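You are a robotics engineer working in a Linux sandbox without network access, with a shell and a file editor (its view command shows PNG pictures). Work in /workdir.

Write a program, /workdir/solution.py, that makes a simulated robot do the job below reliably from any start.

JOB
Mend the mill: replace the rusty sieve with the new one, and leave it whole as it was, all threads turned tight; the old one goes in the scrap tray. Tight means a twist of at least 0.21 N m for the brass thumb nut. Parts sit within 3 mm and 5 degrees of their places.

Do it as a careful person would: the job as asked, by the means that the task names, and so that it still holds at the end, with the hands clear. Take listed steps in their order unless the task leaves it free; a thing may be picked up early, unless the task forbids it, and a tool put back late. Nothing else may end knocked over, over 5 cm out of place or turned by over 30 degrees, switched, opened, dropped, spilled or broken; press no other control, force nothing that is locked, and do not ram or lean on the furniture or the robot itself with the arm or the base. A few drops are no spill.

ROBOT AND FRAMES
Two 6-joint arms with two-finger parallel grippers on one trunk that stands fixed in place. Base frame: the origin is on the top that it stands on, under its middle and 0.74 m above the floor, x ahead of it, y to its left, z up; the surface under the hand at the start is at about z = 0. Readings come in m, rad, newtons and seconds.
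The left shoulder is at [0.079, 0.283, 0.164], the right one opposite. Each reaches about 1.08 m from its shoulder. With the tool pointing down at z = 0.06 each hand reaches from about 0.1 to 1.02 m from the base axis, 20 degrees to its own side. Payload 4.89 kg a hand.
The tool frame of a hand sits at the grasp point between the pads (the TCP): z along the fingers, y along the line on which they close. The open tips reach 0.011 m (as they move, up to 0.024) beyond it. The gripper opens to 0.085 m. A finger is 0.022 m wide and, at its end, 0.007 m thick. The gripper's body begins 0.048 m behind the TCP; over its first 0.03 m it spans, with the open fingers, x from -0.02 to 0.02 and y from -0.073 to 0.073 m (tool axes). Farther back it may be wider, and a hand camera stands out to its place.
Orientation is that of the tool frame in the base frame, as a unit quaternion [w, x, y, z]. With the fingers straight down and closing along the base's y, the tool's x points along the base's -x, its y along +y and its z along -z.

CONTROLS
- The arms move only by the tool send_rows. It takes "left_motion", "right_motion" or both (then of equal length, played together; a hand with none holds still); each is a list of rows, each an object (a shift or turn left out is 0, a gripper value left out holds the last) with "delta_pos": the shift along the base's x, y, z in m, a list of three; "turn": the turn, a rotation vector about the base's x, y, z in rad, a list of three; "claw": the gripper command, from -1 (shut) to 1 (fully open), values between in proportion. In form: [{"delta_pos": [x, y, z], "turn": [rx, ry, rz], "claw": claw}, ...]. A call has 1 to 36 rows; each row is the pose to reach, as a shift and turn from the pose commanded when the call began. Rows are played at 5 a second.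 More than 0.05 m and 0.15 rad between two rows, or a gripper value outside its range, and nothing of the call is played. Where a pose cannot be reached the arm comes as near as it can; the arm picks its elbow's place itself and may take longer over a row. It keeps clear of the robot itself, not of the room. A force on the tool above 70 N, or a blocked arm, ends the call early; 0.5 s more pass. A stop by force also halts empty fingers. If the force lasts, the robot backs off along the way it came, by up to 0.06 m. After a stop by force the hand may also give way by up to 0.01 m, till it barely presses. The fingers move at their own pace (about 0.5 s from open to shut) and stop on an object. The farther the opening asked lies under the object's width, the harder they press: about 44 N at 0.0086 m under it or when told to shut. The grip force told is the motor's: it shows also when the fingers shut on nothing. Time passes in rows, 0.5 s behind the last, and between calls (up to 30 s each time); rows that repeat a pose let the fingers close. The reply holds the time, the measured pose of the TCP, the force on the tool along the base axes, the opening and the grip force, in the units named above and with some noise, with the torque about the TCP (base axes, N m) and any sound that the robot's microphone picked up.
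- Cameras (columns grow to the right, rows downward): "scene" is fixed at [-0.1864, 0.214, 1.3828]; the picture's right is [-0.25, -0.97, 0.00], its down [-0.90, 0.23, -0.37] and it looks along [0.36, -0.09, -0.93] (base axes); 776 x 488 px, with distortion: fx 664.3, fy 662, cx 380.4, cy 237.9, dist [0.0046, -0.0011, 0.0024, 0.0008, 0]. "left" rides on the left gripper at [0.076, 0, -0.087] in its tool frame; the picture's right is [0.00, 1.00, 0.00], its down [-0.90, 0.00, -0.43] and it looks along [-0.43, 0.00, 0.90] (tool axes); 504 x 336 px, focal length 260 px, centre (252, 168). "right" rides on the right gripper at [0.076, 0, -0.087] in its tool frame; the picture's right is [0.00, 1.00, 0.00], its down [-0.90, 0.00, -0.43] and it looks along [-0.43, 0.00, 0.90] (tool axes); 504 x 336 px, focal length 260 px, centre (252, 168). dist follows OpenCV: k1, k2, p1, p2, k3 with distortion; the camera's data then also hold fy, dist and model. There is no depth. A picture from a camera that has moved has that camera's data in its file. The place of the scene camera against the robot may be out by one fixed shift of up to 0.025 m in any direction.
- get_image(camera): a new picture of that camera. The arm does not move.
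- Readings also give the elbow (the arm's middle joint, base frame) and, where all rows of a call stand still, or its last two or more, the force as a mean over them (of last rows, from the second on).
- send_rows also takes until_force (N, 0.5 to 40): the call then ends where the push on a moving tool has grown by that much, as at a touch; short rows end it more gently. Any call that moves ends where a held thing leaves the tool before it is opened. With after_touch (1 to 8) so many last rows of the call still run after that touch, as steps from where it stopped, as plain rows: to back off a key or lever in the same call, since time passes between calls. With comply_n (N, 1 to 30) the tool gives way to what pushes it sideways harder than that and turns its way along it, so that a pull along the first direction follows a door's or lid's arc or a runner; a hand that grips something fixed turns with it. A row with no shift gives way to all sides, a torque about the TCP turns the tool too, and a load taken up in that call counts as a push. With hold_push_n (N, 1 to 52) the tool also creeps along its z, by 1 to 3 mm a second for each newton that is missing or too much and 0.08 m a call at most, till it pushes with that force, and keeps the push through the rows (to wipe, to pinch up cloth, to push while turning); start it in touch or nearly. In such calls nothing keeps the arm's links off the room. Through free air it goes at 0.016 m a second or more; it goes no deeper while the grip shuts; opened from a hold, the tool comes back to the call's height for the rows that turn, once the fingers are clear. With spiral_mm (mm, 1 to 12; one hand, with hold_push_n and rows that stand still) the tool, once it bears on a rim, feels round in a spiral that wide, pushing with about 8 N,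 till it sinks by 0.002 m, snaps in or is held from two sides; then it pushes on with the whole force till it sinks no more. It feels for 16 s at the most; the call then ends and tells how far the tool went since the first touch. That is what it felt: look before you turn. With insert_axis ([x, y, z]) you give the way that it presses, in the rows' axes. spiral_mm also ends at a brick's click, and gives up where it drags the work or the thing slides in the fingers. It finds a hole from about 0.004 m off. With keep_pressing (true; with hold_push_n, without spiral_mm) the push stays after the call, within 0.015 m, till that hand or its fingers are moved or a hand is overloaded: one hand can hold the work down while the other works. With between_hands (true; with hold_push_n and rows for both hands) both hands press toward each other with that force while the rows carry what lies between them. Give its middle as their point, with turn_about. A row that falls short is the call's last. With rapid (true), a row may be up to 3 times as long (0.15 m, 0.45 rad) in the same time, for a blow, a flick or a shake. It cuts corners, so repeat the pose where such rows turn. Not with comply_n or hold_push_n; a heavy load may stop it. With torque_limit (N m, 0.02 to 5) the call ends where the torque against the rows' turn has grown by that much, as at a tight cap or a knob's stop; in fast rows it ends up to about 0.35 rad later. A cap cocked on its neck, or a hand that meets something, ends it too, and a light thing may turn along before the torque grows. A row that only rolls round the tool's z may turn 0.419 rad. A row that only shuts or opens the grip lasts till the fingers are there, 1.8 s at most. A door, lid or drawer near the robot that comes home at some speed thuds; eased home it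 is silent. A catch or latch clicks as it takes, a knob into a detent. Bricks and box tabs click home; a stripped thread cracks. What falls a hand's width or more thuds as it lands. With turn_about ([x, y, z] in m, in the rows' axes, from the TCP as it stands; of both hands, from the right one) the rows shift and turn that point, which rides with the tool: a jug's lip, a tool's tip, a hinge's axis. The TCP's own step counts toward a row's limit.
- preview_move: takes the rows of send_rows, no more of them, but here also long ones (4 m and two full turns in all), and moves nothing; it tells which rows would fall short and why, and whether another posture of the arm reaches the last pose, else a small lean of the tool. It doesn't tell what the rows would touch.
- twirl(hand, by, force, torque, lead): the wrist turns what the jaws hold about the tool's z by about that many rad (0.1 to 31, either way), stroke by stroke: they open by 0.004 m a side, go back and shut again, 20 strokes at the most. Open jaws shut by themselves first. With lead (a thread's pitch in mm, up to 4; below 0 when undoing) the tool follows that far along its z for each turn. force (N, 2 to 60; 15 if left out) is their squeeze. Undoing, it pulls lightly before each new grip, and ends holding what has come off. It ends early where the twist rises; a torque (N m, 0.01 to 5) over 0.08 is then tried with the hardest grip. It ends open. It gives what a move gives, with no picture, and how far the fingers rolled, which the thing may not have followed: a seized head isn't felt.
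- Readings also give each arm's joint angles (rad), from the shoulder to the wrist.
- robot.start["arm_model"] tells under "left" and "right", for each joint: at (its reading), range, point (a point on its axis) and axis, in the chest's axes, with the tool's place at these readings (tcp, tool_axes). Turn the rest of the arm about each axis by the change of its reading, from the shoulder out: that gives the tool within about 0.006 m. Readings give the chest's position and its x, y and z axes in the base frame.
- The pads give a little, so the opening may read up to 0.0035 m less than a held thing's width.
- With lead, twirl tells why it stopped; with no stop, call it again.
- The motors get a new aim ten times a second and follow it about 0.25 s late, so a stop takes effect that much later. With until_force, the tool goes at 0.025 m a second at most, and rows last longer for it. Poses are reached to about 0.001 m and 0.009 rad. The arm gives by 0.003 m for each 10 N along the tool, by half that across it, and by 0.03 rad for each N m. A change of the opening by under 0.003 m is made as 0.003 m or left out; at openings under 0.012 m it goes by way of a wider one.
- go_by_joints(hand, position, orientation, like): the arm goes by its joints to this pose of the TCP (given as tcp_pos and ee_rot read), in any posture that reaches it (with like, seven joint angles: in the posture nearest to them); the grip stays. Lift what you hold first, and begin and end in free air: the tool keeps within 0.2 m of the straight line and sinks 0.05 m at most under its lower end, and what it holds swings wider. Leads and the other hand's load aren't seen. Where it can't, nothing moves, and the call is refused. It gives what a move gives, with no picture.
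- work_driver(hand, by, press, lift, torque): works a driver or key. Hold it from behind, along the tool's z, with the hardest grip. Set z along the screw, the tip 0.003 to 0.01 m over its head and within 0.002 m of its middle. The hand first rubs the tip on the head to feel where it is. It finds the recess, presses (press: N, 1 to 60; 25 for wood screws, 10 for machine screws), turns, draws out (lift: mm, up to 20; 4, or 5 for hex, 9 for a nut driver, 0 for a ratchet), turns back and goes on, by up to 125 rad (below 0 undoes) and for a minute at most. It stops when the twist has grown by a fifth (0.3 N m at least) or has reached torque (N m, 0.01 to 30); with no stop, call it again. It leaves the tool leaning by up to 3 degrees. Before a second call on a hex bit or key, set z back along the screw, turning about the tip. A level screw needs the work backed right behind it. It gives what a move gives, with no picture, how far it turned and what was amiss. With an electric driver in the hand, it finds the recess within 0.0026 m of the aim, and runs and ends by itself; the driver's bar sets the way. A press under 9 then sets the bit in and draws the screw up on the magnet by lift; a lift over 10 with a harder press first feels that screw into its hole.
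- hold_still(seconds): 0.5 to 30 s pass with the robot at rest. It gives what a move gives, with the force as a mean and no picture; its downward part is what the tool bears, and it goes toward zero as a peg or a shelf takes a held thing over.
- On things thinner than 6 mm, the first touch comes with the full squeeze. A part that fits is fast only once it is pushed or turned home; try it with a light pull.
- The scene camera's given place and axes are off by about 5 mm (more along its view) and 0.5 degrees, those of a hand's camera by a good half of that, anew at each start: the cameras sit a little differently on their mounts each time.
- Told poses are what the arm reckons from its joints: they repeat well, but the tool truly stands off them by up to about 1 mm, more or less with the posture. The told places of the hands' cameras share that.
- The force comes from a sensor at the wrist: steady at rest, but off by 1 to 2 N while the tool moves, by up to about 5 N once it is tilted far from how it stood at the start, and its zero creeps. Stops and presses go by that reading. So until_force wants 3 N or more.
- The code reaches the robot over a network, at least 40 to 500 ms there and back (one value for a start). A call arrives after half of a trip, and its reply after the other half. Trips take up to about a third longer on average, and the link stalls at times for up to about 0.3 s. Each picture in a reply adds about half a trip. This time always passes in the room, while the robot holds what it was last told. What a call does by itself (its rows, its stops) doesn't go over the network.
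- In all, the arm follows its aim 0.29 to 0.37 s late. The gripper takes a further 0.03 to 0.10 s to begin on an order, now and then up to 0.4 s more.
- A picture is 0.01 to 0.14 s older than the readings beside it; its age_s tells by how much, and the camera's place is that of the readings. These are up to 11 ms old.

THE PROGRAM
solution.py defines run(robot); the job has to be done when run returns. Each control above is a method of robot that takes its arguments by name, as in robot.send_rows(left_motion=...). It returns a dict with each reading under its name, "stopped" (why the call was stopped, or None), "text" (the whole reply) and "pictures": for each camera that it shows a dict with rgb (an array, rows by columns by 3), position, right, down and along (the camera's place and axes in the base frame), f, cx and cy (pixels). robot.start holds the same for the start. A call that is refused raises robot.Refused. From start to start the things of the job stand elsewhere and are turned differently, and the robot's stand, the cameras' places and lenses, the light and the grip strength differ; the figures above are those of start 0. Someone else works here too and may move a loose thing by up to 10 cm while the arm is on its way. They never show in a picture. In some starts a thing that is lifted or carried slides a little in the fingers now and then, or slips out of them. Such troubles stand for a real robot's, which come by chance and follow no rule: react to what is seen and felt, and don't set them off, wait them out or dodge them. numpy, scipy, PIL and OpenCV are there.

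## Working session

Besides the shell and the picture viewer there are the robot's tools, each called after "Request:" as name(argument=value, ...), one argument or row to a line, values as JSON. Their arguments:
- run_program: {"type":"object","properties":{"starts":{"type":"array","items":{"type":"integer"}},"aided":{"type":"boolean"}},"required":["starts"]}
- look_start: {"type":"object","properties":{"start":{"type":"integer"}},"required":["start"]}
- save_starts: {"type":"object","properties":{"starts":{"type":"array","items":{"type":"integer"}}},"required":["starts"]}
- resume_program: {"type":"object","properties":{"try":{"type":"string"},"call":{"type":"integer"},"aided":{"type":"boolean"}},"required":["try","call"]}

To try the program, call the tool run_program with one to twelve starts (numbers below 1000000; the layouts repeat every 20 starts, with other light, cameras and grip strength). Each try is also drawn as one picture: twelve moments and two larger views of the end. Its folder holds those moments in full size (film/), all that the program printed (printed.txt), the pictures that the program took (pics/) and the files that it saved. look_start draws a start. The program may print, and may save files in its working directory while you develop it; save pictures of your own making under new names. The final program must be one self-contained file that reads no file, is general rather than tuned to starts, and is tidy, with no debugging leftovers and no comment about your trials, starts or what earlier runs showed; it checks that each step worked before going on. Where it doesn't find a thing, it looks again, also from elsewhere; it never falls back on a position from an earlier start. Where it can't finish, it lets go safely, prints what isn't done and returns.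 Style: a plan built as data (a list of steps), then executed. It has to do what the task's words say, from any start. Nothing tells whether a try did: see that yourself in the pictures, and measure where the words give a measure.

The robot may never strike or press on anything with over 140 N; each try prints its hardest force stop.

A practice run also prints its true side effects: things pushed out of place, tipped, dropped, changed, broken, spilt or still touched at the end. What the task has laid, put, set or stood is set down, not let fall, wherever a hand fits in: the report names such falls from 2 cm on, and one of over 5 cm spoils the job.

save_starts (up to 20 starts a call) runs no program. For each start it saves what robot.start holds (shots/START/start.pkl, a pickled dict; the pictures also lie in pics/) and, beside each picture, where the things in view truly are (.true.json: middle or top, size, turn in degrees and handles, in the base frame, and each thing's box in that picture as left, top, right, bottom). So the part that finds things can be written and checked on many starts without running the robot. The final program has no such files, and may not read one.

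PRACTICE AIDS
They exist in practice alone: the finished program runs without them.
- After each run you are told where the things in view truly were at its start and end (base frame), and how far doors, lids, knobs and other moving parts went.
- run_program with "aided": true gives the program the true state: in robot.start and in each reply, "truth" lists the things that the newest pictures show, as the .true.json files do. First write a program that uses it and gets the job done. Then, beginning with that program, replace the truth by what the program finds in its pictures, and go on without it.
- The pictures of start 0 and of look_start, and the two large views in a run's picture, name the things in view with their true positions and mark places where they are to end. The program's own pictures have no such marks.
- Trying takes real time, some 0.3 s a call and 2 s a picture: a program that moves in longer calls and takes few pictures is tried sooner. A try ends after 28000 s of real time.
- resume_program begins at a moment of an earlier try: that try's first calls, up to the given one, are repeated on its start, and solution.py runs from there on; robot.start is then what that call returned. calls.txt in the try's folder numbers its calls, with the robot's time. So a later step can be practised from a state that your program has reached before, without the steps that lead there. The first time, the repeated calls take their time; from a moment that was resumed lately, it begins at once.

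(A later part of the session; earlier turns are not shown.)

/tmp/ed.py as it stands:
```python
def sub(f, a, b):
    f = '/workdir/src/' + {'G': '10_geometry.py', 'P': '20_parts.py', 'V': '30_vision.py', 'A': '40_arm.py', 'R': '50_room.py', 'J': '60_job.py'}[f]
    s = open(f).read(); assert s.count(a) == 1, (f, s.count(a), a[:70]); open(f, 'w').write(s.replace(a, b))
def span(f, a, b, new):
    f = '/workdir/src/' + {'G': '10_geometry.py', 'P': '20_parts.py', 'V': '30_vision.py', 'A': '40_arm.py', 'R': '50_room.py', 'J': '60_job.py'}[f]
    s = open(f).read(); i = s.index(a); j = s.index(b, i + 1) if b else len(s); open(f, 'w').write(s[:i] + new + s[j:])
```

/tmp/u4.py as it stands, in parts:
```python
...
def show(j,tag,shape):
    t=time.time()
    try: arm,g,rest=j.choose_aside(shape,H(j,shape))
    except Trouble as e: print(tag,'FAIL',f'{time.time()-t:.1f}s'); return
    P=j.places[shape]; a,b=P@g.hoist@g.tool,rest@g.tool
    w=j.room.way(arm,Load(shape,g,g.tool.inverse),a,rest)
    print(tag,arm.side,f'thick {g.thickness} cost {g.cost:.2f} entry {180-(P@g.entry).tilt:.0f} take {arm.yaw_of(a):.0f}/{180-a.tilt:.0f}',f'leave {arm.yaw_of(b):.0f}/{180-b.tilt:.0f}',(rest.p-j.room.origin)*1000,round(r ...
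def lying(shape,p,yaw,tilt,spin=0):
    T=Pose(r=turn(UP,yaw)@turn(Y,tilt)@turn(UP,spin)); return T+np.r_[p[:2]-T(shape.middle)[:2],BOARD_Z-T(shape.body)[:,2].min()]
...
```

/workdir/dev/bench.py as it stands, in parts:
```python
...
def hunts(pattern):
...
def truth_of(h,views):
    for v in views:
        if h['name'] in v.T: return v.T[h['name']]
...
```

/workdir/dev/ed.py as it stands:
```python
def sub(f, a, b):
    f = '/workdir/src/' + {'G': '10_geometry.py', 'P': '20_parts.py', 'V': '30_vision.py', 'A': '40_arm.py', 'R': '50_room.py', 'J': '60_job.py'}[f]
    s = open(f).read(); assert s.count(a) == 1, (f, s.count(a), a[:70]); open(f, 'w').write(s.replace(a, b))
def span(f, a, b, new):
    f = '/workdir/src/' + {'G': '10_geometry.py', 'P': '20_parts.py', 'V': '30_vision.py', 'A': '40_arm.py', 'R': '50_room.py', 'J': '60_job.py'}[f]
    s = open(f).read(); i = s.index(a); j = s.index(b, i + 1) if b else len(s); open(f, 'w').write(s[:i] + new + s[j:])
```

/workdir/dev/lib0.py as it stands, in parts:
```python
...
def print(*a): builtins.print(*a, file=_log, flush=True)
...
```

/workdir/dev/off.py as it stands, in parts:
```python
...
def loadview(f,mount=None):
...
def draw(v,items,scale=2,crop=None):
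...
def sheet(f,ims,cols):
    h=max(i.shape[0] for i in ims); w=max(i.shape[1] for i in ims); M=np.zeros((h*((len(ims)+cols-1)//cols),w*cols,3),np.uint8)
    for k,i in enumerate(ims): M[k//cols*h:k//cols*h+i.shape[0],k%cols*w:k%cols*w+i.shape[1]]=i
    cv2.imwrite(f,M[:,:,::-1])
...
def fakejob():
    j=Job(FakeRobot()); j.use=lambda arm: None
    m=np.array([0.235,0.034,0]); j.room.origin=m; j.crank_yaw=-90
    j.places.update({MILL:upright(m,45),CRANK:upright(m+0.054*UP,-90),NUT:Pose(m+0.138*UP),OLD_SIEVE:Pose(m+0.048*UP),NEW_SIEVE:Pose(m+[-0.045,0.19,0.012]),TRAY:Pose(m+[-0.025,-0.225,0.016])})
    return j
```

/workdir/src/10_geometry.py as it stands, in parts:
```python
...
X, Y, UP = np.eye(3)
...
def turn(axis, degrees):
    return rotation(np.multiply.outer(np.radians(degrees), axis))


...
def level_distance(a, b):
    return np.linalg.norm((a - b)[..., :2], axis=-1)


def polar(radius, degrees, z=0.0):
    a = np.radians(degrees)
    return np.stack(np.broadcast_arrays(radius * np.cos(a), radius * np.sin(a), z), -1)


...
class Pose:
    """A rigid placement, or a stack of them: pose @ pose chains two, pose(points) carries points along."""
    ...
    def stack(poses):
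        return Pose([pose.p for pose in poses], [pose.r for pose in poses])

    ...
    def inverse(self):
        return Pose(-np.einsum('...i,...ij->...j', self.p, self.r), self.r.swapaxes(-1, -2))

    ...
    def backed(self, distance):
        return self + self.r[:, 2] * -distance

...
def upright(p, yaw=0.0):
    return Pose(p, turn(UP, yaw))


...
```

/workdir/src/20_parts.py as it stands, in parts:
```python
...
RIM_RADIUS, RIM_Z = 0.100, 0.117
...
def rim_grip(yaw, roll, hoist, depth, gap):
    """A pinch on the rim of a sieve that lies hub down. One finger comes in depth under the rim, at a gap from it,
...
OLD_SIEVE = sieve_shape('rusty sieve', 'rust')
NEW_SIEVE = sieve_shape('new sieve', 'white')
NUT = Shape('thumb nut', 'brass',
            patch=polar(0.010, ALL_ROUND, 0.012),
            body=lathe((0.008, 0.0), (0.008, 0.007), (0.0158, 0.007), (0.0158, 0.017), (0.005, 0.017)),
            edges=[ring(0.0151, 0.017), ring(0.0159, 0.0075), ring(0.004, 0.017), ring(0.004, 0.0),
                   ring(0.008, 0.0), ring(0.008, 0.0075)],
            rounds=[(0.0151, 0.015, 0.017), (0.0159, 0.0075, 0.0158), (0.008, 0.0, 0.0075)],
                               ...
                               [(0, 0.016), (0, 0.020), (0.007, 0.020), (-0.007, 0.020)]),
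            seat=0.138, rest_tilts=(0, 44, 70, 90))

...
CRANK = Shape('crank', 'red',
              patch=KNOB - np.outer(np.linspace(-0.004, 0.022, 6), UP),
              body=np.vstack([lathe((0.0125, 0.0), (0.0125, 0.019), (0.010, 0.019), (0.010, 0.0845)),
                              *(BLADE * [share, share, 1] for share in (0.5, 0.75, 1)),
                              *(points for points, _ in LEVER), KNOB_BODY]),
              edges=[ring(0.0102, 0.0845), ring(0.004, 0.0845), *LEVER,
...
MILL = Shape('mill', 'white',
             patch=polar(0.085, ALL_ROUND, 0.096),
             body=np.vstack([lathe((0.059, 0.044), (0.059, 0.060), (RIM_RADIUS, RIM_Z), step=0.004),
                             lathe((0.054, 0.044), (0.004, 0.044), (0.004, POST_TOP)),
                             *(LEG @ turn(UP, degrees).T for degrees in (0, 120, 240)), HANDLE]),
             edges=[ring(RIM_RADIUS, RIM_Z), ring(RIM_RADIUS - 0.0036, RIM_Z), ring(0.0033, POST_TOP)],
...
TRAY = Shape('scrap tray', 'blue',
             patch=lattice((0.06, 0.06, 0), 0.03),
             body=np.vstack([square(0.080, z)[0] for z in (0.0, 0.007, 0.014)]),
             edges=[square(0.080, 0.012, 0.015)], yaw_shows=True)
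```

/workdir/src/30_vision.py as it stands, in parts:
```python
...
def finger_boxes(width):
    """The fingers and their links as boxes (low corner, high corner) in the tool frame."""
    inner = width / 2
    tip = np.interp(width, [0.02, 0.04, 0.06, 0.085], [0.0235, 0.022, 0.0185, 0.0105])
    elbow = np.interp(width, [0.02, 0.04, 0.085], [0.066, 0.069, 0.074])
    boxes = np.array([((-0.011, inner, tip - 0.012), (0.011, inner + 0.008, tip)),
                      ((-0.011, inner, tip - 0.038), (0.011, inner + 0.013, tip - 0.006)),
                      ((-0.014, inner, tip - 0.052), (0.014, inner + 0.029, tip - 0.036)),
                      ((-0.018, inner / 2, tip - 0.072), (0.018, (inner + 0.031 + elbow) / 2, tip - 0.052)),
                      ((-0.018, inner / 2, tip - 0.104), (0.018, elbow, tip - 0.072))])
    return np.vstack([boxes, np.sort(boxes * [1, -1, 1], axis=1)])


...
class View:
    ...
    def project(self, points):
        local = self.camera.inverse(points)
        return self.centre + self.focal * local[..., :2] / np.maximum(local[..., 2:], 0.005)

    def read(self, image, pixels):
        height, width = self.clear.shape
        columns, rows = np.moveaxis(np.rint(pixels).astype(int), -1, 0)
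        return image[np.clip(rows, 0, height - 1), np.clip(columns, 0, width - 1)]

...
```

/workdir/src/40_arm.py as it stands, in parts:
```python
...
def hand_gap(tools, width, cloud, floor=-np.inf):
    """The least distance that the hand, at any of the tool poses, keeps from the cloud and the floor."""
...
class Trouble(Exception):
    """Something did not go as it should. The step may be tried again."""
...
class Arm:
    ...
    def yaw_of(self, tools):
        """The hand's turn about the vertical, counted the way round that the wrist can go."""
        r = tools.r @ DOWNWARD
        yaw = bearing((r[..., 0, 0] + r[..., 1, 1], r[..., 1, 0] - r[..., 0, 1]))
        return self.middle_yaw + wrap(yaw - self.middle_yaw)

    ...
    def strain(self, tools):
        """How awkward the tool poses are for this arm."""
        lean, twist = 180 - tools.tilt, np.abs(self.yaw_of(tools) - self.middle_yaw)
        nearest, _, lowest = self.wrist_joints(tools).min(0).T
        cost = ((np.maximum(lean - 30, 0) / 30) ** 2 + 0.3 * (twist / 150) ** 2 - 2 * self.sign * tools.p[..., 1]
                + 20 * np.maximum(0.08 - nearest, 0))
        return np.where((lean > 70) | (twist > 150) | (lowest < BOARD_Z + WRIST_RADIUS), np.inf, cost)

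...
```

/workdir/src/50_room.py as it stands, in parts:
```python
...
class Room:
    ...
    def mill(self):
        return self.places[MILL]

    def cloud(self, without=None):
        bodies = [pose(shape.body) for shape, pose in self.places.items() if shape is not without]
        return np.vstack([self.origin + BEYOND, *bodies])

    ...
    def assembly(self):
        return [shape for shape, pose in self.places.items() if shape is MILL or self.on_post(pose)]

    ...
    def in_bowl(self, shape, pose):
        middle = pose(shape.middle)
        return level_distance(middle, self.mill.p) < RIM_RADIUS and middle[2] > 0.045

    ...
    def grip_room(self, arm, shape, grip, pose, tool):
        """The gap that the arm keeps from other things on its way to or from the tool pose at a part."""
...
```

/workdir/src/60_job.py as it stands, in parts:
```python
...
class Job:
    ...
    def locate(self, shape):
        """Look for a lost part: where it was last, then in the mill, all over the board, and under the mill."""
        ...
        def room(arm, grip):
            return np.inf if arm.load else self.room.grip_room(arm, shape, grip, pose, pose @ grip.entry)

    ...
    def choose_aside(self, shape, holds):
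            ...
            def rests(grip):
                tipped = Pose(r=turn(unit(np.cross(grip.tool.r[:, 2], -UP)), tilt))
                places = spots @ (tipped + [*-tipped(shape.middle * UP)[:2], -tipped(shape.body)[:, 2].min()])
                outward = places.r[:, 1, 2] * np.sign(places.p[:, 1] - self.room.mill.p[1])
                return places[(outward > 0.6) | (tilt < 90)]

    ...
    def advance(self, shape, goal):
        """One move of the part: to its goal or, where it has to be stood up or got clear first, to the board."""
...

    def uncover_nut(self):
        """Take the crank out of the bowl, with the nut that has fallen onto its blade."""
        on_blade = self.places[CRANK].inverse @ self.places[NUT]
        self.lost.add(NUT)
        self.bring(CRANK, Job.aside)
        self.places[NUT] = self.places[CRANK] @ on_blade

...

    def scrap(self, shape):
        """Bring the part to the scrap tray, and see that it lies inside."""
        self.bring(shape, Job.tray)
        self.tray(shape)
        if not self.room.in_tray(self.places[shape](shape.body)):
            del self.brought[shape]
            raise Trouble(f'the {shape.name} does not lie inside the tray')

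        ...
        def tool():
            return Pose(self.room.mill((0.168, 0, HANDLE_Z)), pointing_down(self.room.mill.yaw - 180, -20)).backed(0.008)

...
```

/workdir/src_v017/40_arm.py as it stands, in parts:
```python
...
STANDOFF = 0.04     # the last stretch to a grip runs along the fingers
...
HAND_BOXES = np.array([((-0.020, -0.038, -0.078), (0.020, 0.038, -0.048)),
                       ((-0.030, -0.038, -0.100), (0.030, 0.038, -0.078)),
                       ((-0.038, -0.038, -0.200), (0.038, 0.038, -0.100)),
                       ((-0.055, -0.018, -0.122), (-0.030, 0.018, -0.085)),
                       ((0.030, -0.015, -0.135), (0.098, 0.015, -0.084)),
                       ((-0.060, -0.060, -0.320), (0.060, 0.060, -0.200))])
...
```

```bash
cd /workdir && ls runs | tr '\n' ' '; echo; for d in runs/0*; do n=$(grep -c "left the tool" $d/log.txt 2>/dev/null); m=$(grep -c "DROP (" $d/log.txt 2>/dev/null); if [ "$n" != "0" ] && [ -n "$n" ]; then echo "$d left=$n deliberate=$m"; grep -B1 "left the tool" $d/log.txt | cut -c1-130; fi; done
```

```text
002_start2 003_start2 004_start2 005_start2 006_start2 007_start2 008_start2 009_start2 010_start2 011_start2 012_start0 012_start2 013_start1 013_start10 013_start11 013_start12 013_start13 013_start3 013_start4 013_start5 013_start6 013_start7 013_start8 013_start9 014_start2 015_start1 016_start1 017_start1 017_start14 017_start5 017_start7 018_start20 018_start21 018_start22 018_start23 018_start24 018_start25 018_start26 018_start27 018_start28 018_start29 018_start30 018_start31 
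runs/013_start3 left=2 deliberate=0
[235.1] grip err=[0.  1.  0.4] left p=[0.2072 0.2558 0.0424] yaw=21.5 F=[-1.6, -1.6, 1.6] M=[0.21, -0.31, -0.02] w=0.0185 g=27.1 
[237.3]  err=[   0.     0.9 -125.6] left p=[0.2072 0.2557 0.0704] yaw=21.5 F=[-1.3, -1.4, 0.6] M=[0.16, -0.22, -0.01] w=0.0096 g=0
LOST new sieve stopped in row 6 (left hand): the held thing left the tool; the commanded pose is now the measured one ['stopped in
runs/013_start4 left=2 deliberate=0
[169.3]  err=[-0.1  0.4 -0.3] right p=[0.2429 0.0374 0.1937] yaw=90.2 F=[-0.2, -0.7, -1.3] M=[0.11, -0.02, 0.02] w=0.0316 g=30.7 
[171.2]  err=[-49.   35.8   0. ] right p=[ 0.3447 -0.0363  0.194 ] yaw=90.3 F=[-1.0, -0.2, -0.4] M=[0.01, -0.11, 0.02] w=0.0237 g=
LOST brass thumb nut stopped in row 5 (right hand): the held thing left the tool; the commanded pose is now the measured one ['sto
runs/017_start14 left=1 deliberate=0
#92 [187] r [ 359.5 -136.3  194. ] yaw=79/0 w=31.7 F=[0.0, 0.6, -0.3] Mz=0.02   
#93 [189] r [ 359.8 -136.2   74.8] yaw=79/0 w=20.8 F=[0.4, 0.4, 1.0] Mz=0.03  stopped in row 7 (right hand): the held thing left t
runs/018_start21 left=1 deliberate=0
#89 [203] r [236.   33.8 194.2] yaw=-158/0 w=32.0 F=[-0.2, 0.4, -1.0] Mz=0.01 {'until_force': 5}  
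#90 [205] r [295.2 -23.9 194.6] yaw=156/0 w=22.9 F=[-0.6, 0.5, -0.2] Mz=0.01  stopped in row 7 (right hand): the held thing left t
runs/018_start22 left=1 deliberate=1
#89 [193] r [293.4  -5.7 194.4] yaw=-167/0 w=31.2 F=[-0.1, -0.3, -1.0] Mz=-0.01 {'until_force': 5}  
#90 [194] r [295.7  -9.  193.5] yaw=-169/0 w=23.2 F=[-0.5, -0.3, -0.2] Mz=0.0  stopped in row 1 (right hand): the held thing left 
runs/018_start25 left=1 deliberate=3
* confirm new sieve p=[200.6 245.2  12. ] yaw=0.0 tilt=0.0 merit=1.14 ERR=[-1.4 -0.8  0. ] trueyaw=-91.0 truetilt=0 cpu=68
#351 [631] l [209.8 246.3 176.7] yaw=0/30 w=11.1 F=[0.3, 1.0, -0.4] Mz=0.07 {'until_force': 5} stopped in row 27 (left hand): the 
```

```bash
cd /workdir && cat > dev/u9.py <<'E'
exec(open('/workdir/dev/u4.py').read().split("if __name__")[0])
def base(crank=True,nut=True,old=True):
    j=fakejob(); o=j.room.origin
    if crank: j.places[CRANK]=upright(o+[0.14,-0.25,0.012],-90)
    if nut: j.places[NUT]=Pose(o+[0.12,-0.12,0.012])
    if old: j.places[OLD_SIEVE]=Pose(j.places[TRAY].p)
    return j,o
def stages(j,shape,grips,top=12):
    P=j.places[shape]; body=P(shape.body); others=j.room.cloud(shape); out=[]
    for arm in j.arms:
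        for i,g in enumerate(grips):
            t=P@g.entry; s=arm.strain(t)
            if s==np.inf: continue
            near=Pose.stack([t,t.backed(STANDOFF/2),t.backed(STANDOFF)])
            out.append((min(hand_gap(near,g.opening,others),1),hand_gap(near,g.opening,body),hand_gap(Pose.stack([P@g.tool]),g.thickness+.002,body),j.room.grip_room(arm,shape,g,P,t),arm.side,g.cost,arm.yaw_of(t),180-t.tilt,float(s)))
    out.sort(key=lambda r:-min(r[:2]))
    print(len(out),'feasible')
    for r in out[:top]: print(' others %.4f own %.4f held %.4f room %.4f %s cost %.2f yaw %.0f lean %.0f strain %.1f'%r)
if __name__=='__main__':
    for az in (100,-100):
        j,o=base(); j.places[NEW_SIEVE]=Pose(o+polar(0.0425,az,0.085),turn(UP,az)@turn(Y,139))
        b=j.places[NEW_SIEVE](NEW_SIEVE.body); print('z',b[:,2].min(),b[:,2].max(),'r',level_distance(b,o).min(),level_distance(b,o).max())
        stages(j,NEW_SIEVE,NEW_SIEVE.grips)
E
python3 dev/u9.py; grep -h "hunt near" runs/018_start{20,23,26,28,29,30}/log.txt | grep sieve | cut -c1-160 | head -30
```

```text
z 0.046553974113621534 0.1204271875654874 r 0.0017456826679703285 0.08587855344799171
404 feasible
 others 0.0000 own 0.0044 held 0.0010 room 0.0000 left cost 3.35 yaw 78 lean 64 strain 3.3
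 others 0.0000 own 0.0019 held 0.0010 room 0.0000 left cost 3.55 yaw 78 lean 64 strain 3.3
 others 0.0000 own 0.0044 held 0.0010 room 0.0000 left cost 3.55 yaw 78 lean 64 strain 3.4
 others 0.0000 own 0.0019 held 0.0010 room 0.0000 left cost 3.75 yaw 78 lean 64 strain 3.4
 others 0.0000 own 0.0044 held 0.0010 room 0.0000 left cost 3.35 yaw -102 lean 64 strain 3.2
 others 0.0000 own 0.0019 held 0.0010 room 0.0000 left cost 3.55 yaw -102 lean 64 strain 3.2
 others 0.0000 own 0.0044 held 0.0010 room 0.0000 left cost 3.55 yaw -102 lean 64 strain 3.3
 others 0.0000 own 0.0019 held 0.0010 room 0.0000 left cost 3.75 yaw -102 lean 64 strain 3.3
 others 0.0000 own 0.0042 held 0.0010 room 0.0000 left cost 3.22 yaw 59 lean 64 strain 3.8
 others 0.0000 own 0.0017 held 0.0010 room 0.0000 left cost 3.42 yaw 59 lean 64 strain 3.8
 others 0.0000 own 0.0042 held 0.0010 room 0.0000 left cost 3.42 yaw 59 lean 64 strain 3.9
 others 0.0000 own 0.0017 held 0.0010 room 0.0000 left cost 3.62 yaw 59 lean 64 strain 3.9
z 0.046553974113621534 0.1204271875654874 r 0.0017456826679703285 0.0858785534479917
404 feasible
 others 0.0000 own 0.0044 held 0.0010 room 0.0000 left cost 3.35 yaw -122 lean 64 strain 1.4
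 others 0.0000 own 0.0019 held 0.0010 room 0.0000 left cost 3.55 yaw -122 lean 64 strain 1.4
 others 0.0000 own 0.0044 held 0.0010 room 0.0000 left cost 3.55 yaw -122 lean 64 strain 1.4
 others 0.0000 own 0.0019 held 0.0010 room 0.0000 left cost 3.75 yaw -122 lean 64 strain 1.4
 others 0.0000 own 0.0044 held 0.0010 room 0.0000 left cost 3.35 yaw 58 lean 64 strain 1.4
 others 0.0000 own 0.0019 held 0.0010 room 0.0000 left cost 3.55 yaw 58 lean 64 strain 1.4
 others 0.0000 own 0.0044 held 0.0010 room 0.0000 left cost 3.55 yaw 58 lean 64 strain 1.4
 others 0.0000 own 0.0019 held 0.0010 room 0.0000 left cost 3.75 yaw 58 lean 64 strain 1.4
 others 0.0000 own 0.0042 held 0.0010 room 0.0000 left cost 3.22 yaw -141 lean 64 strain 1.5
 others 0.0000 own 0.0017 held 0.0010 room 0.0000 left cost 3.42 yaw -141 lean 64 strain 1.5
 others 0.0000 own 0.0042 held 0.0010 room 0.0000 left cost 3.42 yaw -141 lean 64 strain 1.5
 others 0.0000 own 0.0017 held 0.0010 room 0.0000 left cost 3.62 yaw -141 lean 64 strain 1.5
* hunt near new sieve p=[211.7 100.   77.9] yaw=-108.0 tilt=131.3 merit=0.61 ERR=[-1.   6.2 -5. ] trueyaw=176.0 truetilt=138 cpu=23
* hunt near rusty sieve p=[221.5 -28.5  85.6] yaw=-173.7 tilt=139.6 merit=1.05 ERR=[ 1.1 -0.5  1.5] trueyaw=41.0 truetilt=139 cpu=22
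* hunt near new sieve p=[252.5   7.1  63.5] yaw=-89.8 tilt=123.2 merit=0.86 ERR=[-10.5   3.5  -2.1] trueyaw=-99.0 truetilt=134 cpu=23
```

```bash
cd /workdir && cat > /tmp/v1.py <<'E'
exec(open('/workdir/dev/bench.py').read())
ims=[]
for h in hunts('018_start*'):
    if h['kind']=='near' and 'sieve' in h['name']:
        vs=[loadview(f) for f in h['files']]; t=truth_of(h,vs)
        print(h['tag'],h['line'][:150],t.get('centre'),t.get('tilt'), vs[0].mill.p)
        if t['tilt']>100 and t['centre'][2]>0.05 and len(ims)<9:
            for v in vs[:3]: ims.append(draw(v,[],2,(np.array(t['centre']),130)))
sheet('/tmp/s.png',ims,3)
E
python3 /tmp/v1.py | cut -c1-260
```

```text
018_start23 near * hunt near new sieve p=[211.7 100.   77.9] yaw=-108.0 tilt=131.3 merit=0.61 ERR=[-1.   6.2 -5. ] trueyaw=176.0 truetilt=138 cpu=23 [0.209, 0.102, 0.075] 138 [0.24 0.06 0.  ]
018_start25 near * hunt near rusty sieve p=[233.8 -29.3 115.8] yaw=-67.1 tilt=0.2 merit=1.06 ERR=[ 1.8 -0.3 -0.2] trueyaw=-87.0 truetilt=0 cpu=64 [0.232, -0.029, 0.128] 0 [0.25 0.06 0.  ]
018_start25 near * hunt near new sieve p=[200.4 245.   11.9] yaw=99.1 tilt=0.2 merit=1.04 ERR=[-0.6 -1.1 -0.1] trueyaw=-92.0 truetilt=0 cpu=84 [0.201, 0.246, 0.024] 0 [0.25 0.06 0.  ]
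018_start26 near * hunt near rusty sieve p=[221.5 -28.5  85.6] yaw=-173.7 tilt=139.6 merit=1.05 ERR=[ 1.1 -0.5  1.5] trueyaw=41.0 truetilt=139 cpu=22 [0.217, -0.035, 0.075] 139 [0.24 0.01 0.  ]
018_start27 near * hunt near new sieve p=[258.3  87.5 115.8] yaw=29.5 tilt=0.6 merit=1.07 ERR=[ 1.3  1.4 -0.2] trueyaw=-83.0 truetilt=0 cpu=30 [0.257, 0.086, 0.128] 0 [ 0.28 -0.01  0.  ]
018_start28 near * hunt near new sieve p=[252.5   7.1  63.5] yaw=-89.8 tilt=123.2 merit=0.86 ERR=[-10.5   3.5  -2.1] trueyaw=-99.0 truetilt=134 cpu=23 [0.253, 0.004, 0.059] 134 [0.29 0.01 0.  ]
018_start31 near * hunt near new sieve p=[249.2 228.3  40.4] yaw=81.1 tilt=156.2 merit=0.95 ERR=[-0.2 -0.6  2.4] trueyaw=88.0 truetilt=154 cpu=24 [0.245, 0.231, 0.027] 154 [0.29 0.03 0.  ]
```

View /tmp/s.png

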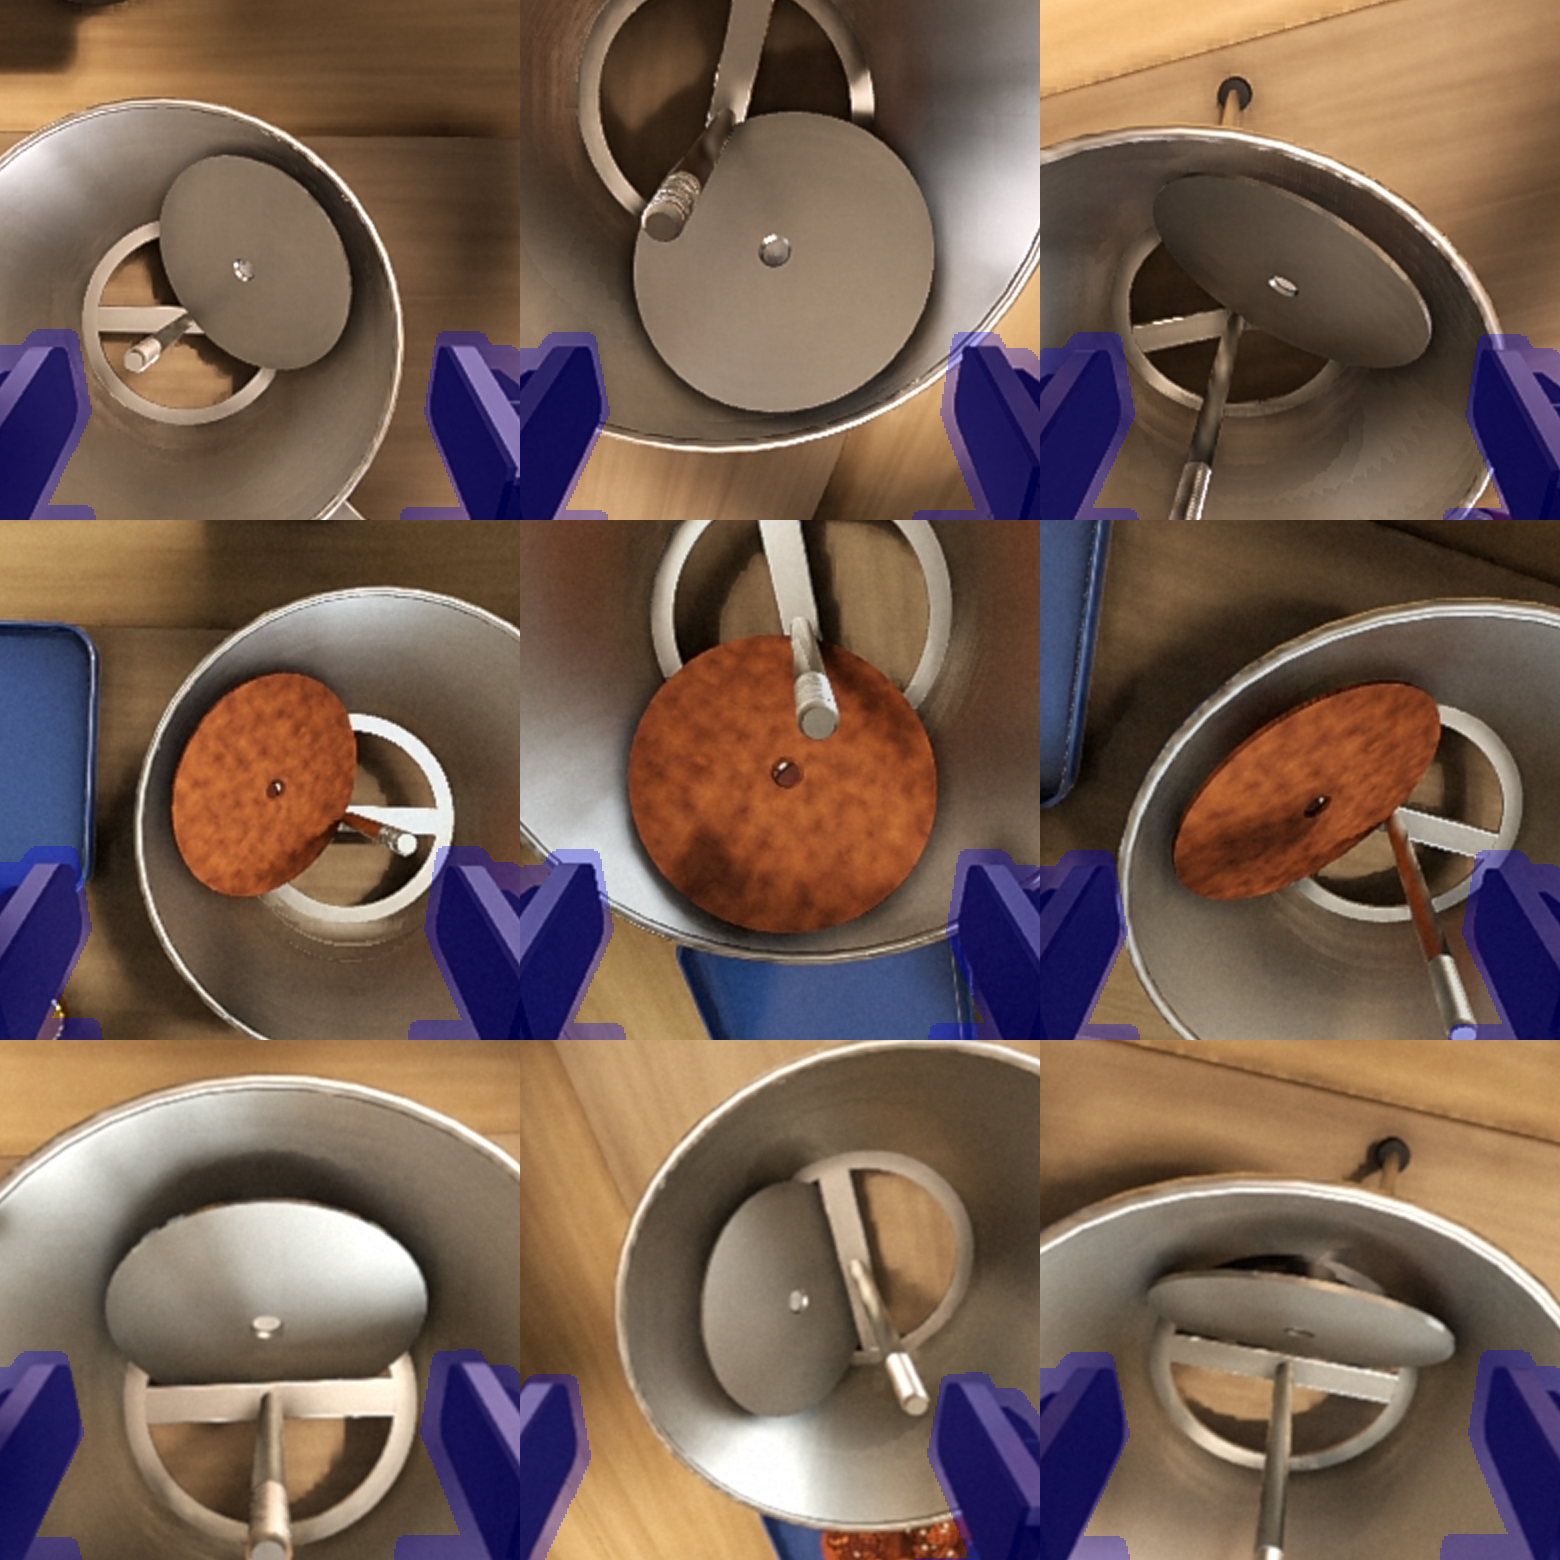

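```bash
cd /workdir && cat > /tmp/v2.py <<'E'
exec(open('/workdir/dev/u9.py').read().split("if __name__=='__main__':\n    for az")[0])
j,o=base(); az=100
P=j.places[NEW_SIEVE]=Pose(o+polar(0.0425,az,0.085),turn(UP,az)@turn(Y,139))
others=j.room.cloud(NEW_SIEVE); body=P(NEW_SIEVE.body)
for h,d,gp in product((10,22,35,45),(0.013,0.008,0.005),(0.004,0.0015)):
    g=rim_grip(180,90,h,d,gp); t=P@g.entry
    boxes=np.vstack([finger_boxes(g.opening),HAND_BOXES]); local=t.inverse(others)
    gaps=[np.linalg.norm(np.maximum(np.maximum(lo-local,local-hi),0),axis=1).min() for lo,hi in boxes]
    print(h,d,gp,'lean',round(180-t.tilt),np.round(np.array(gaps[:10])*1000,1),'own',round(hand_gap(Pose.stack([t]),g.opening,body)*1000,1))
print(P(np.array([[-0.054,0,0],[0.054,0,0],[0,0,0.024],[0.01,0,.024],[-0.01,0,.024]]))-o)
E
python3 /tmp/v2.py
```

```text
10 0.013 0.004 lean 39 [29.  28.6 32.4 39.  56.2  0.   0.  14.9 30.9 50.9] own 4.0
10 0.013 0.0015 lean 39 [31.5 31.1 34.6 40.5 57.3  1.8  0.  14.9 30.9 50.9] own 1.5
10 0.008 0.004 lean 39 [28.7 28.6 35.1 43.  60.7  0.   0.  19.9 35.9 55.9] own 4.0
10 0.008 0.0015 lean 39 [31.2 31.1 37.1 44.5 61.8  1.6  0.  19.9 35.9 55.9] own 1.5
10 0.005 0.004 lean 39 [28.6 28.6 36.9 45.6 63.5  0.   0.  22.9 38.9 58.9] own 4.0
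10 0.005 0.0015 lean 39 [31.1 31.1 38.9 46.9 64.5  1.4  0.  22.9 38.9 58.9] own 1.5
22 0.013 0.004 lean 27 [26.8 27.8 34.8 41.9 59.4  0.   0.  17.9 33.9 53.9] own 4.1
22 0.013 0.0015 lean 27 [29.2 30.2 36.9 43.4 60.5  0.2  0.  17.9 33.9 53.9] own 1.6
22 0.008 0.004 lean 27 [27.6 28.5 37.7 46.1 64.   0.   0.  22.9 38.9 58.9] own 4.1
22 0.008 0.0015 lean 27 [30.  31.  39.7 47.5 65.   0.8  0.  22.9 38.9 58.9] own 1.6
22 0.005 0.004 lean 27 [28.  29.  39.6 48.7 66.8  0.   0.  25.9 41.9 61.9] own 4.1
22 0.005 0.0015 lean 27 [30.5 31.4 41.5 50.  67.7  1.1  0.  25.9 41.9 61.9] own 1.6
35 0.013 0.004 lean 14 [23.1 25.3 37.1 35.3 43.9  0.   0.  21.3 37.3 57.3] own 4.4
35 0.013 0.0015 lean 14 [25.3 27.6 39.2 33.3 43.   0.   0.  21.3 37.3 57.3] own 1.9
35 0.008 0.004 lean 14 [24.9 27.1 40.2 38.4 48.6  0.   0.  26.3 42.3 62.3] own 4.4
35 0.008 0.0015 lean 14 [27.2 29.5 41.3 36.6 47.8  0.   0.  26.3 42.3 62.3] own 1.9
35 0.005 0.004 lean 14 [26.  28.3 42.3 40.5 51.4  0.   0.  29.3 45.3 65.3] own 4.4
35 0.005 0.0015 lean 14 [28.3 30.6 42.2 38.8 50.7  1.2  0.  29.3 45.3 65.3] own 1.9
45 0.013 0.004 lean 4 [19.9 22.9 37.4 24.7 28.4  0.   0.  24.  40.  60. ] own 2.5
45 0.013 0.0015 lean 4 [21.9 25.1 34.9 22.3 27.4  0.   0.  24.  40.  60. ] own 2.1
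45 0.008 0.004 lean 4 [22.4 25.6 37.7 26.3 33.   0.   0.  29.  45.  65. ] own 4.6
45 0.008 0.0015 lean 4 [24.6 27.7 35.2 24.1 32.2  0.4  0.  29.  45.  65. ] own 2.1
45 0.005 0.004 lean 4 [24.1 27.2 38.  27.7 35.8  0.   2.  32.  48.  68. ] own 4.6
45 0.005 0.0015 lean 4 [26.1 29.3 35.5 25.5 35.1  1.1  2.  32.  48.  68. ] own 2.1
[[-0.01  0.08  0.12]
 [-0.    0.    0.05]
 [-0.01  0.06  0.07]
 [-0.01  0.05  0.06]
 [-0.01  0.06  0.07]]
```

```bash
cd /workdir && cat > /tmp/v3.py <<'E'
exec(open('/workdir/dev/off.py').read())
fs=sorted(glob.glob('/workdir/runs/018_start27/*.pkl')); ims=[]
for f in fs:
    v=loadview(f)
    if 0.036<v.width<0.052 and len(ims)<2 and (not ims or abs(v.width-w0)>0.005):
        w0=v.width; S=6; im=cv2.resize(v.rgb,None,fx=S,fy=S,interpolation=cv2.INTER_CUBIC); im=np.clip((im/255.)**0.5*255,0,255).astype(np.uint8)
        inner=v.width/2; tip=finger_boxes(v.width)[0][1][2]
        for d in (0,0.006,0.012,0.018,0.024,0.030,0.038):
            for t in (0,0.007,0.010,0.013):
                for s in (1,-1):
                    u=(v.project(v.tool(np.array([0.011,s*(inner+t),tip-d])))+.5)*S; cv2.circle(im,tuple(int(x) for x in u),3,(0,255,0) if t<0.009 else (255,0,0),-1)
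        ims.append(im[200*S:336*S,140*S:370*S]); print(f,v.width)
sheet('/tmp/s.png',ims,1)
E
python3 /tmp/v3.py
```

```text
/workdir/runs/018_start27/012_r.pkl 0.0503
/workdir/runs/018_start27/016_r.pkl 0.0381
```

View /tmp/s.png

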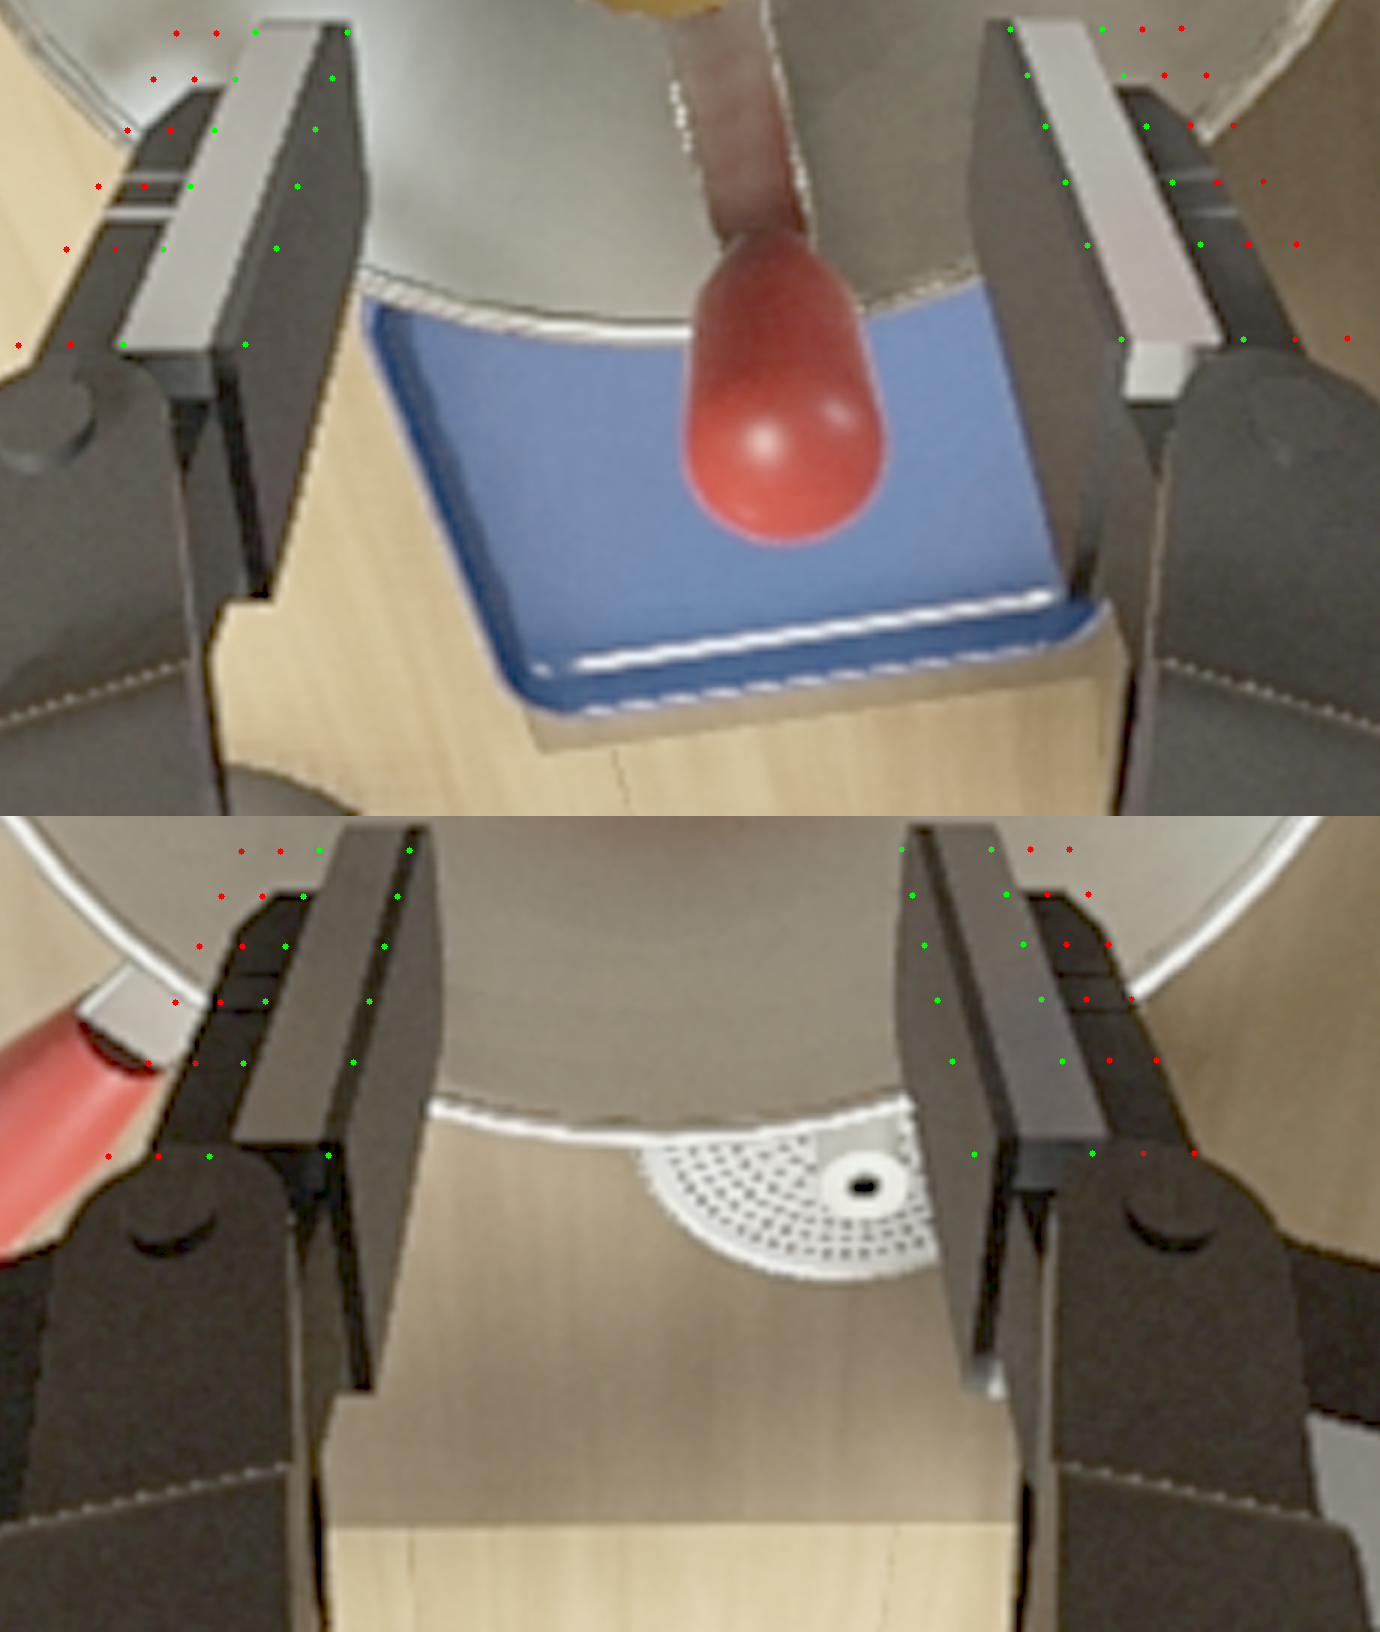

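```bash
cd /workdir && cat > /tmp/e1.py <<'E'
exec(open('/workdir/dev/ed.py').read())
sub('V',"""((-0.011, inner, tip - 0.012), (0.011, inner + 0.008, tip)),
                      ((-0.011, inner, tip - 0.038), (0.011, inner + 0.013, tip - 0.006)),""",
"""((-0.011, inner, tip - 0.038), (0.011, inner + 0.007, tip)),
                      ((-0.007, inner, tip - 0.038), (0.007, inner + 0.014, tip - 0.014)),""")
sub('P',"rest_tilts=(0, 44, 70, 90))","rest_tilts=(0, 44, 70, 90, 180))")
sub('J',"return places[(outward > 0.6) | (tilt < 90)]","return places[outward > 0.6] if 80 < tilt < 150 else places")
span('J',"    def uncover_nut","    def scrap",'''    def fish_out_nut(self, bearer):
        """Take the part onto which the nut has fallen out of the bowl, with the nut on it."""
        on_bearer = self.places[bearer].inverse @ self.places[NUT]
        self.lost.add(NUT)
        self.brought.pop(bearer, None)
        self.bring(bearer, Job.aside)
        self.places[NUT] = self.places[bearer] @ on_bearer

    def bring(self, shape, goal):
        """Take the part to its goal, and first see to what stands in the way of that."""
        for _ in range(8):
            if self.brought.get(shape) is goal:
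                return
            self.locate(shape)
            pose, topmost = self.places[shape], max(self.room.assembly(), key=lambda part: part.seat)
            missing = [part for part in (NEW_SIEVE, CRANK)
                       if part.seat < shape.seat and self.brought.get(part) is not Job.post]
            if shape is NUT and pose.z < RIM_Z and self.room.in_bowl(NUT, pose) and topmost not in (MILL, NUT):
                self.fish_out_nut(topmost)
            elif goal is Job.post and missing:
                self.bring(shape, Job.aside)
                self.bring(missing[0], Job.post)
            else:
                self.advance(shape, goal)
        if self.brought.get(shape) is not goal:
            raise Trouble(f'the {shape.name} could not be brought into place')

''')
E
python3 /tmp/e1.py && cat > /tmp/v4.py <<'E'
exec(open('/workdir/dev/u9.py').read().split("if __name__=='__main__':\n    for az")[0])
rng=np.random.default_rng(1)
for az in (100,-100,-75,80):
    j,o=base(); j.places[NEW_SIEVE]=Pose(o+polar(0.0425,az,0.085),turn(UP,az)@turn(Y,139)@turn(UP,rng.uniform(0,360))); show(j,f'sieve in bowl {az}',NEW_SIEVE)
j,o=base(); az=180; j.places[NEW_SIEVE]=Pose(o+polar(0.031,az,0.067),turn(UP,az)@turn(Y,130)@turn(UP,rng.uniform(0,360))); show(j,f'sieve wedged {az}',NEW_SIEVE)
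for tilt,a in ((180,40),(180,-40),(135,40),(90,40),(44,40),(0,20)):
    j,o=base(1,0,0); j.places[NUT]=lying(NUT,j.places[CRANK](polar(0.033,a)),rng.uniform(0,360),tilt)+0.002*UP; show(j,f'nut on blade {tilt}',NUT)
for tilt in (180,44):
    j,o=base(1,0,0); j.places[NUT]=lying(NUT,o+polar(0.033,rng.uniform(0,360)),rng.uniform(0,360),tilt)+0.039*UP; show(j,f'sieve under nut {tilt}',OLD_SIEVE)
for tilt in (180,44):
    j,o=base(0,0,0); j.places[NUT]=lying(NUT,j.places[CRANK](polar(0.033,40)),rng.uniform(0,360),tilt)+0.044*UP; show(j,f'crank under nut {tilt}',CRANK)
E
time python3 /tmp/v4.py
```

```text
sieve in bowl 100 left thick 0.004 cost 3.62 entry 27 take 7/27 leave -60/60 [134.8 257.   39. ] 30 room 0.0006 0.003 exits 3 3.9s
sieve in bowl -100 left thick 0.004 cost 3.62 entry 27 take -8/27 leave -15/60 [ 41.55 225.8   38.96] 30 room 0.0007 0.03 exits 3 4.9s
sieve in bowl -75 left thick 0.004 cost 3.75 entry 15 take 10/15 leave -15/60 [ 41.55 225.8   38.96] 30 room 0.0008 0.03 exits 3 5.0s
sieve in bowl 80 left thick 0.004 cost 3.62 entry 27 take -8/27 leave -165/60 [ 78.45 265.8   38.96] 30 room 0.0006 0.03 exits 3 3.5s
sieve wedged 180 left thick 0.004 cost 3.75 entry 8 take -94/8 leave -45/60 [ 44.24 224.24  38.96] 30 room 0.006 0.0225 exits 3 2.2s
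nut on blade 180 FAIL 6.0s
nut on blade 180 left thick 0.032 cost 1.00 entry 60 take -152/60 leave 30/50 [ 113.08 -143.99   24.45] 70 room 0.0024 0.0148 exits 3 2.7s
nut on blade 135 FAIL 5.8s
nut on blade 90 FAIL 5.8s
nut on blade 44 right thick 0.032 cost 0.80 entry 14 take 10/14 leave 30/30 [ 120. -140.   12.] 0 room 0.0029 0.0111 exits 3 2.5s
nut on blade 0 left thick 0.032 cost 0.50 entry 60 take -119/60 leave -150/60 [ 120. -140.   12.] 0 room 0.0041 0.0026 exits 3 3.1s
sieve under nut 180 left thick 0.02 cost 0.00 entry 30 take 0/30 leave 0/30 [100. 260.  12.] 0 room 0.0072 0.03 exits 1 0.3s
sieve under nut 44 left thick 0.02 cost 0.20 entry 30 take 90/30 leave 30/30 [100. 260.  12.] 0 room 0.0073 0.03 exits 1 0.5s
crank under nut 180 right thick 0.02 cost 0.00 entry 0 take 90/0 leave 60/0 [ 160. -240.   12.] 0 room 0.0113 0.03 exits 1 0.2s
crank under nut 44 right thick 0.02 cost 0.00 entry 0 take 90/0 leave 60/0 [ 160. -240.   12.] 0 room 0.0113 0.03 exits 1 0.2s
real	0m47.194s
user	0m46.976s
sys	0m0.408s
```

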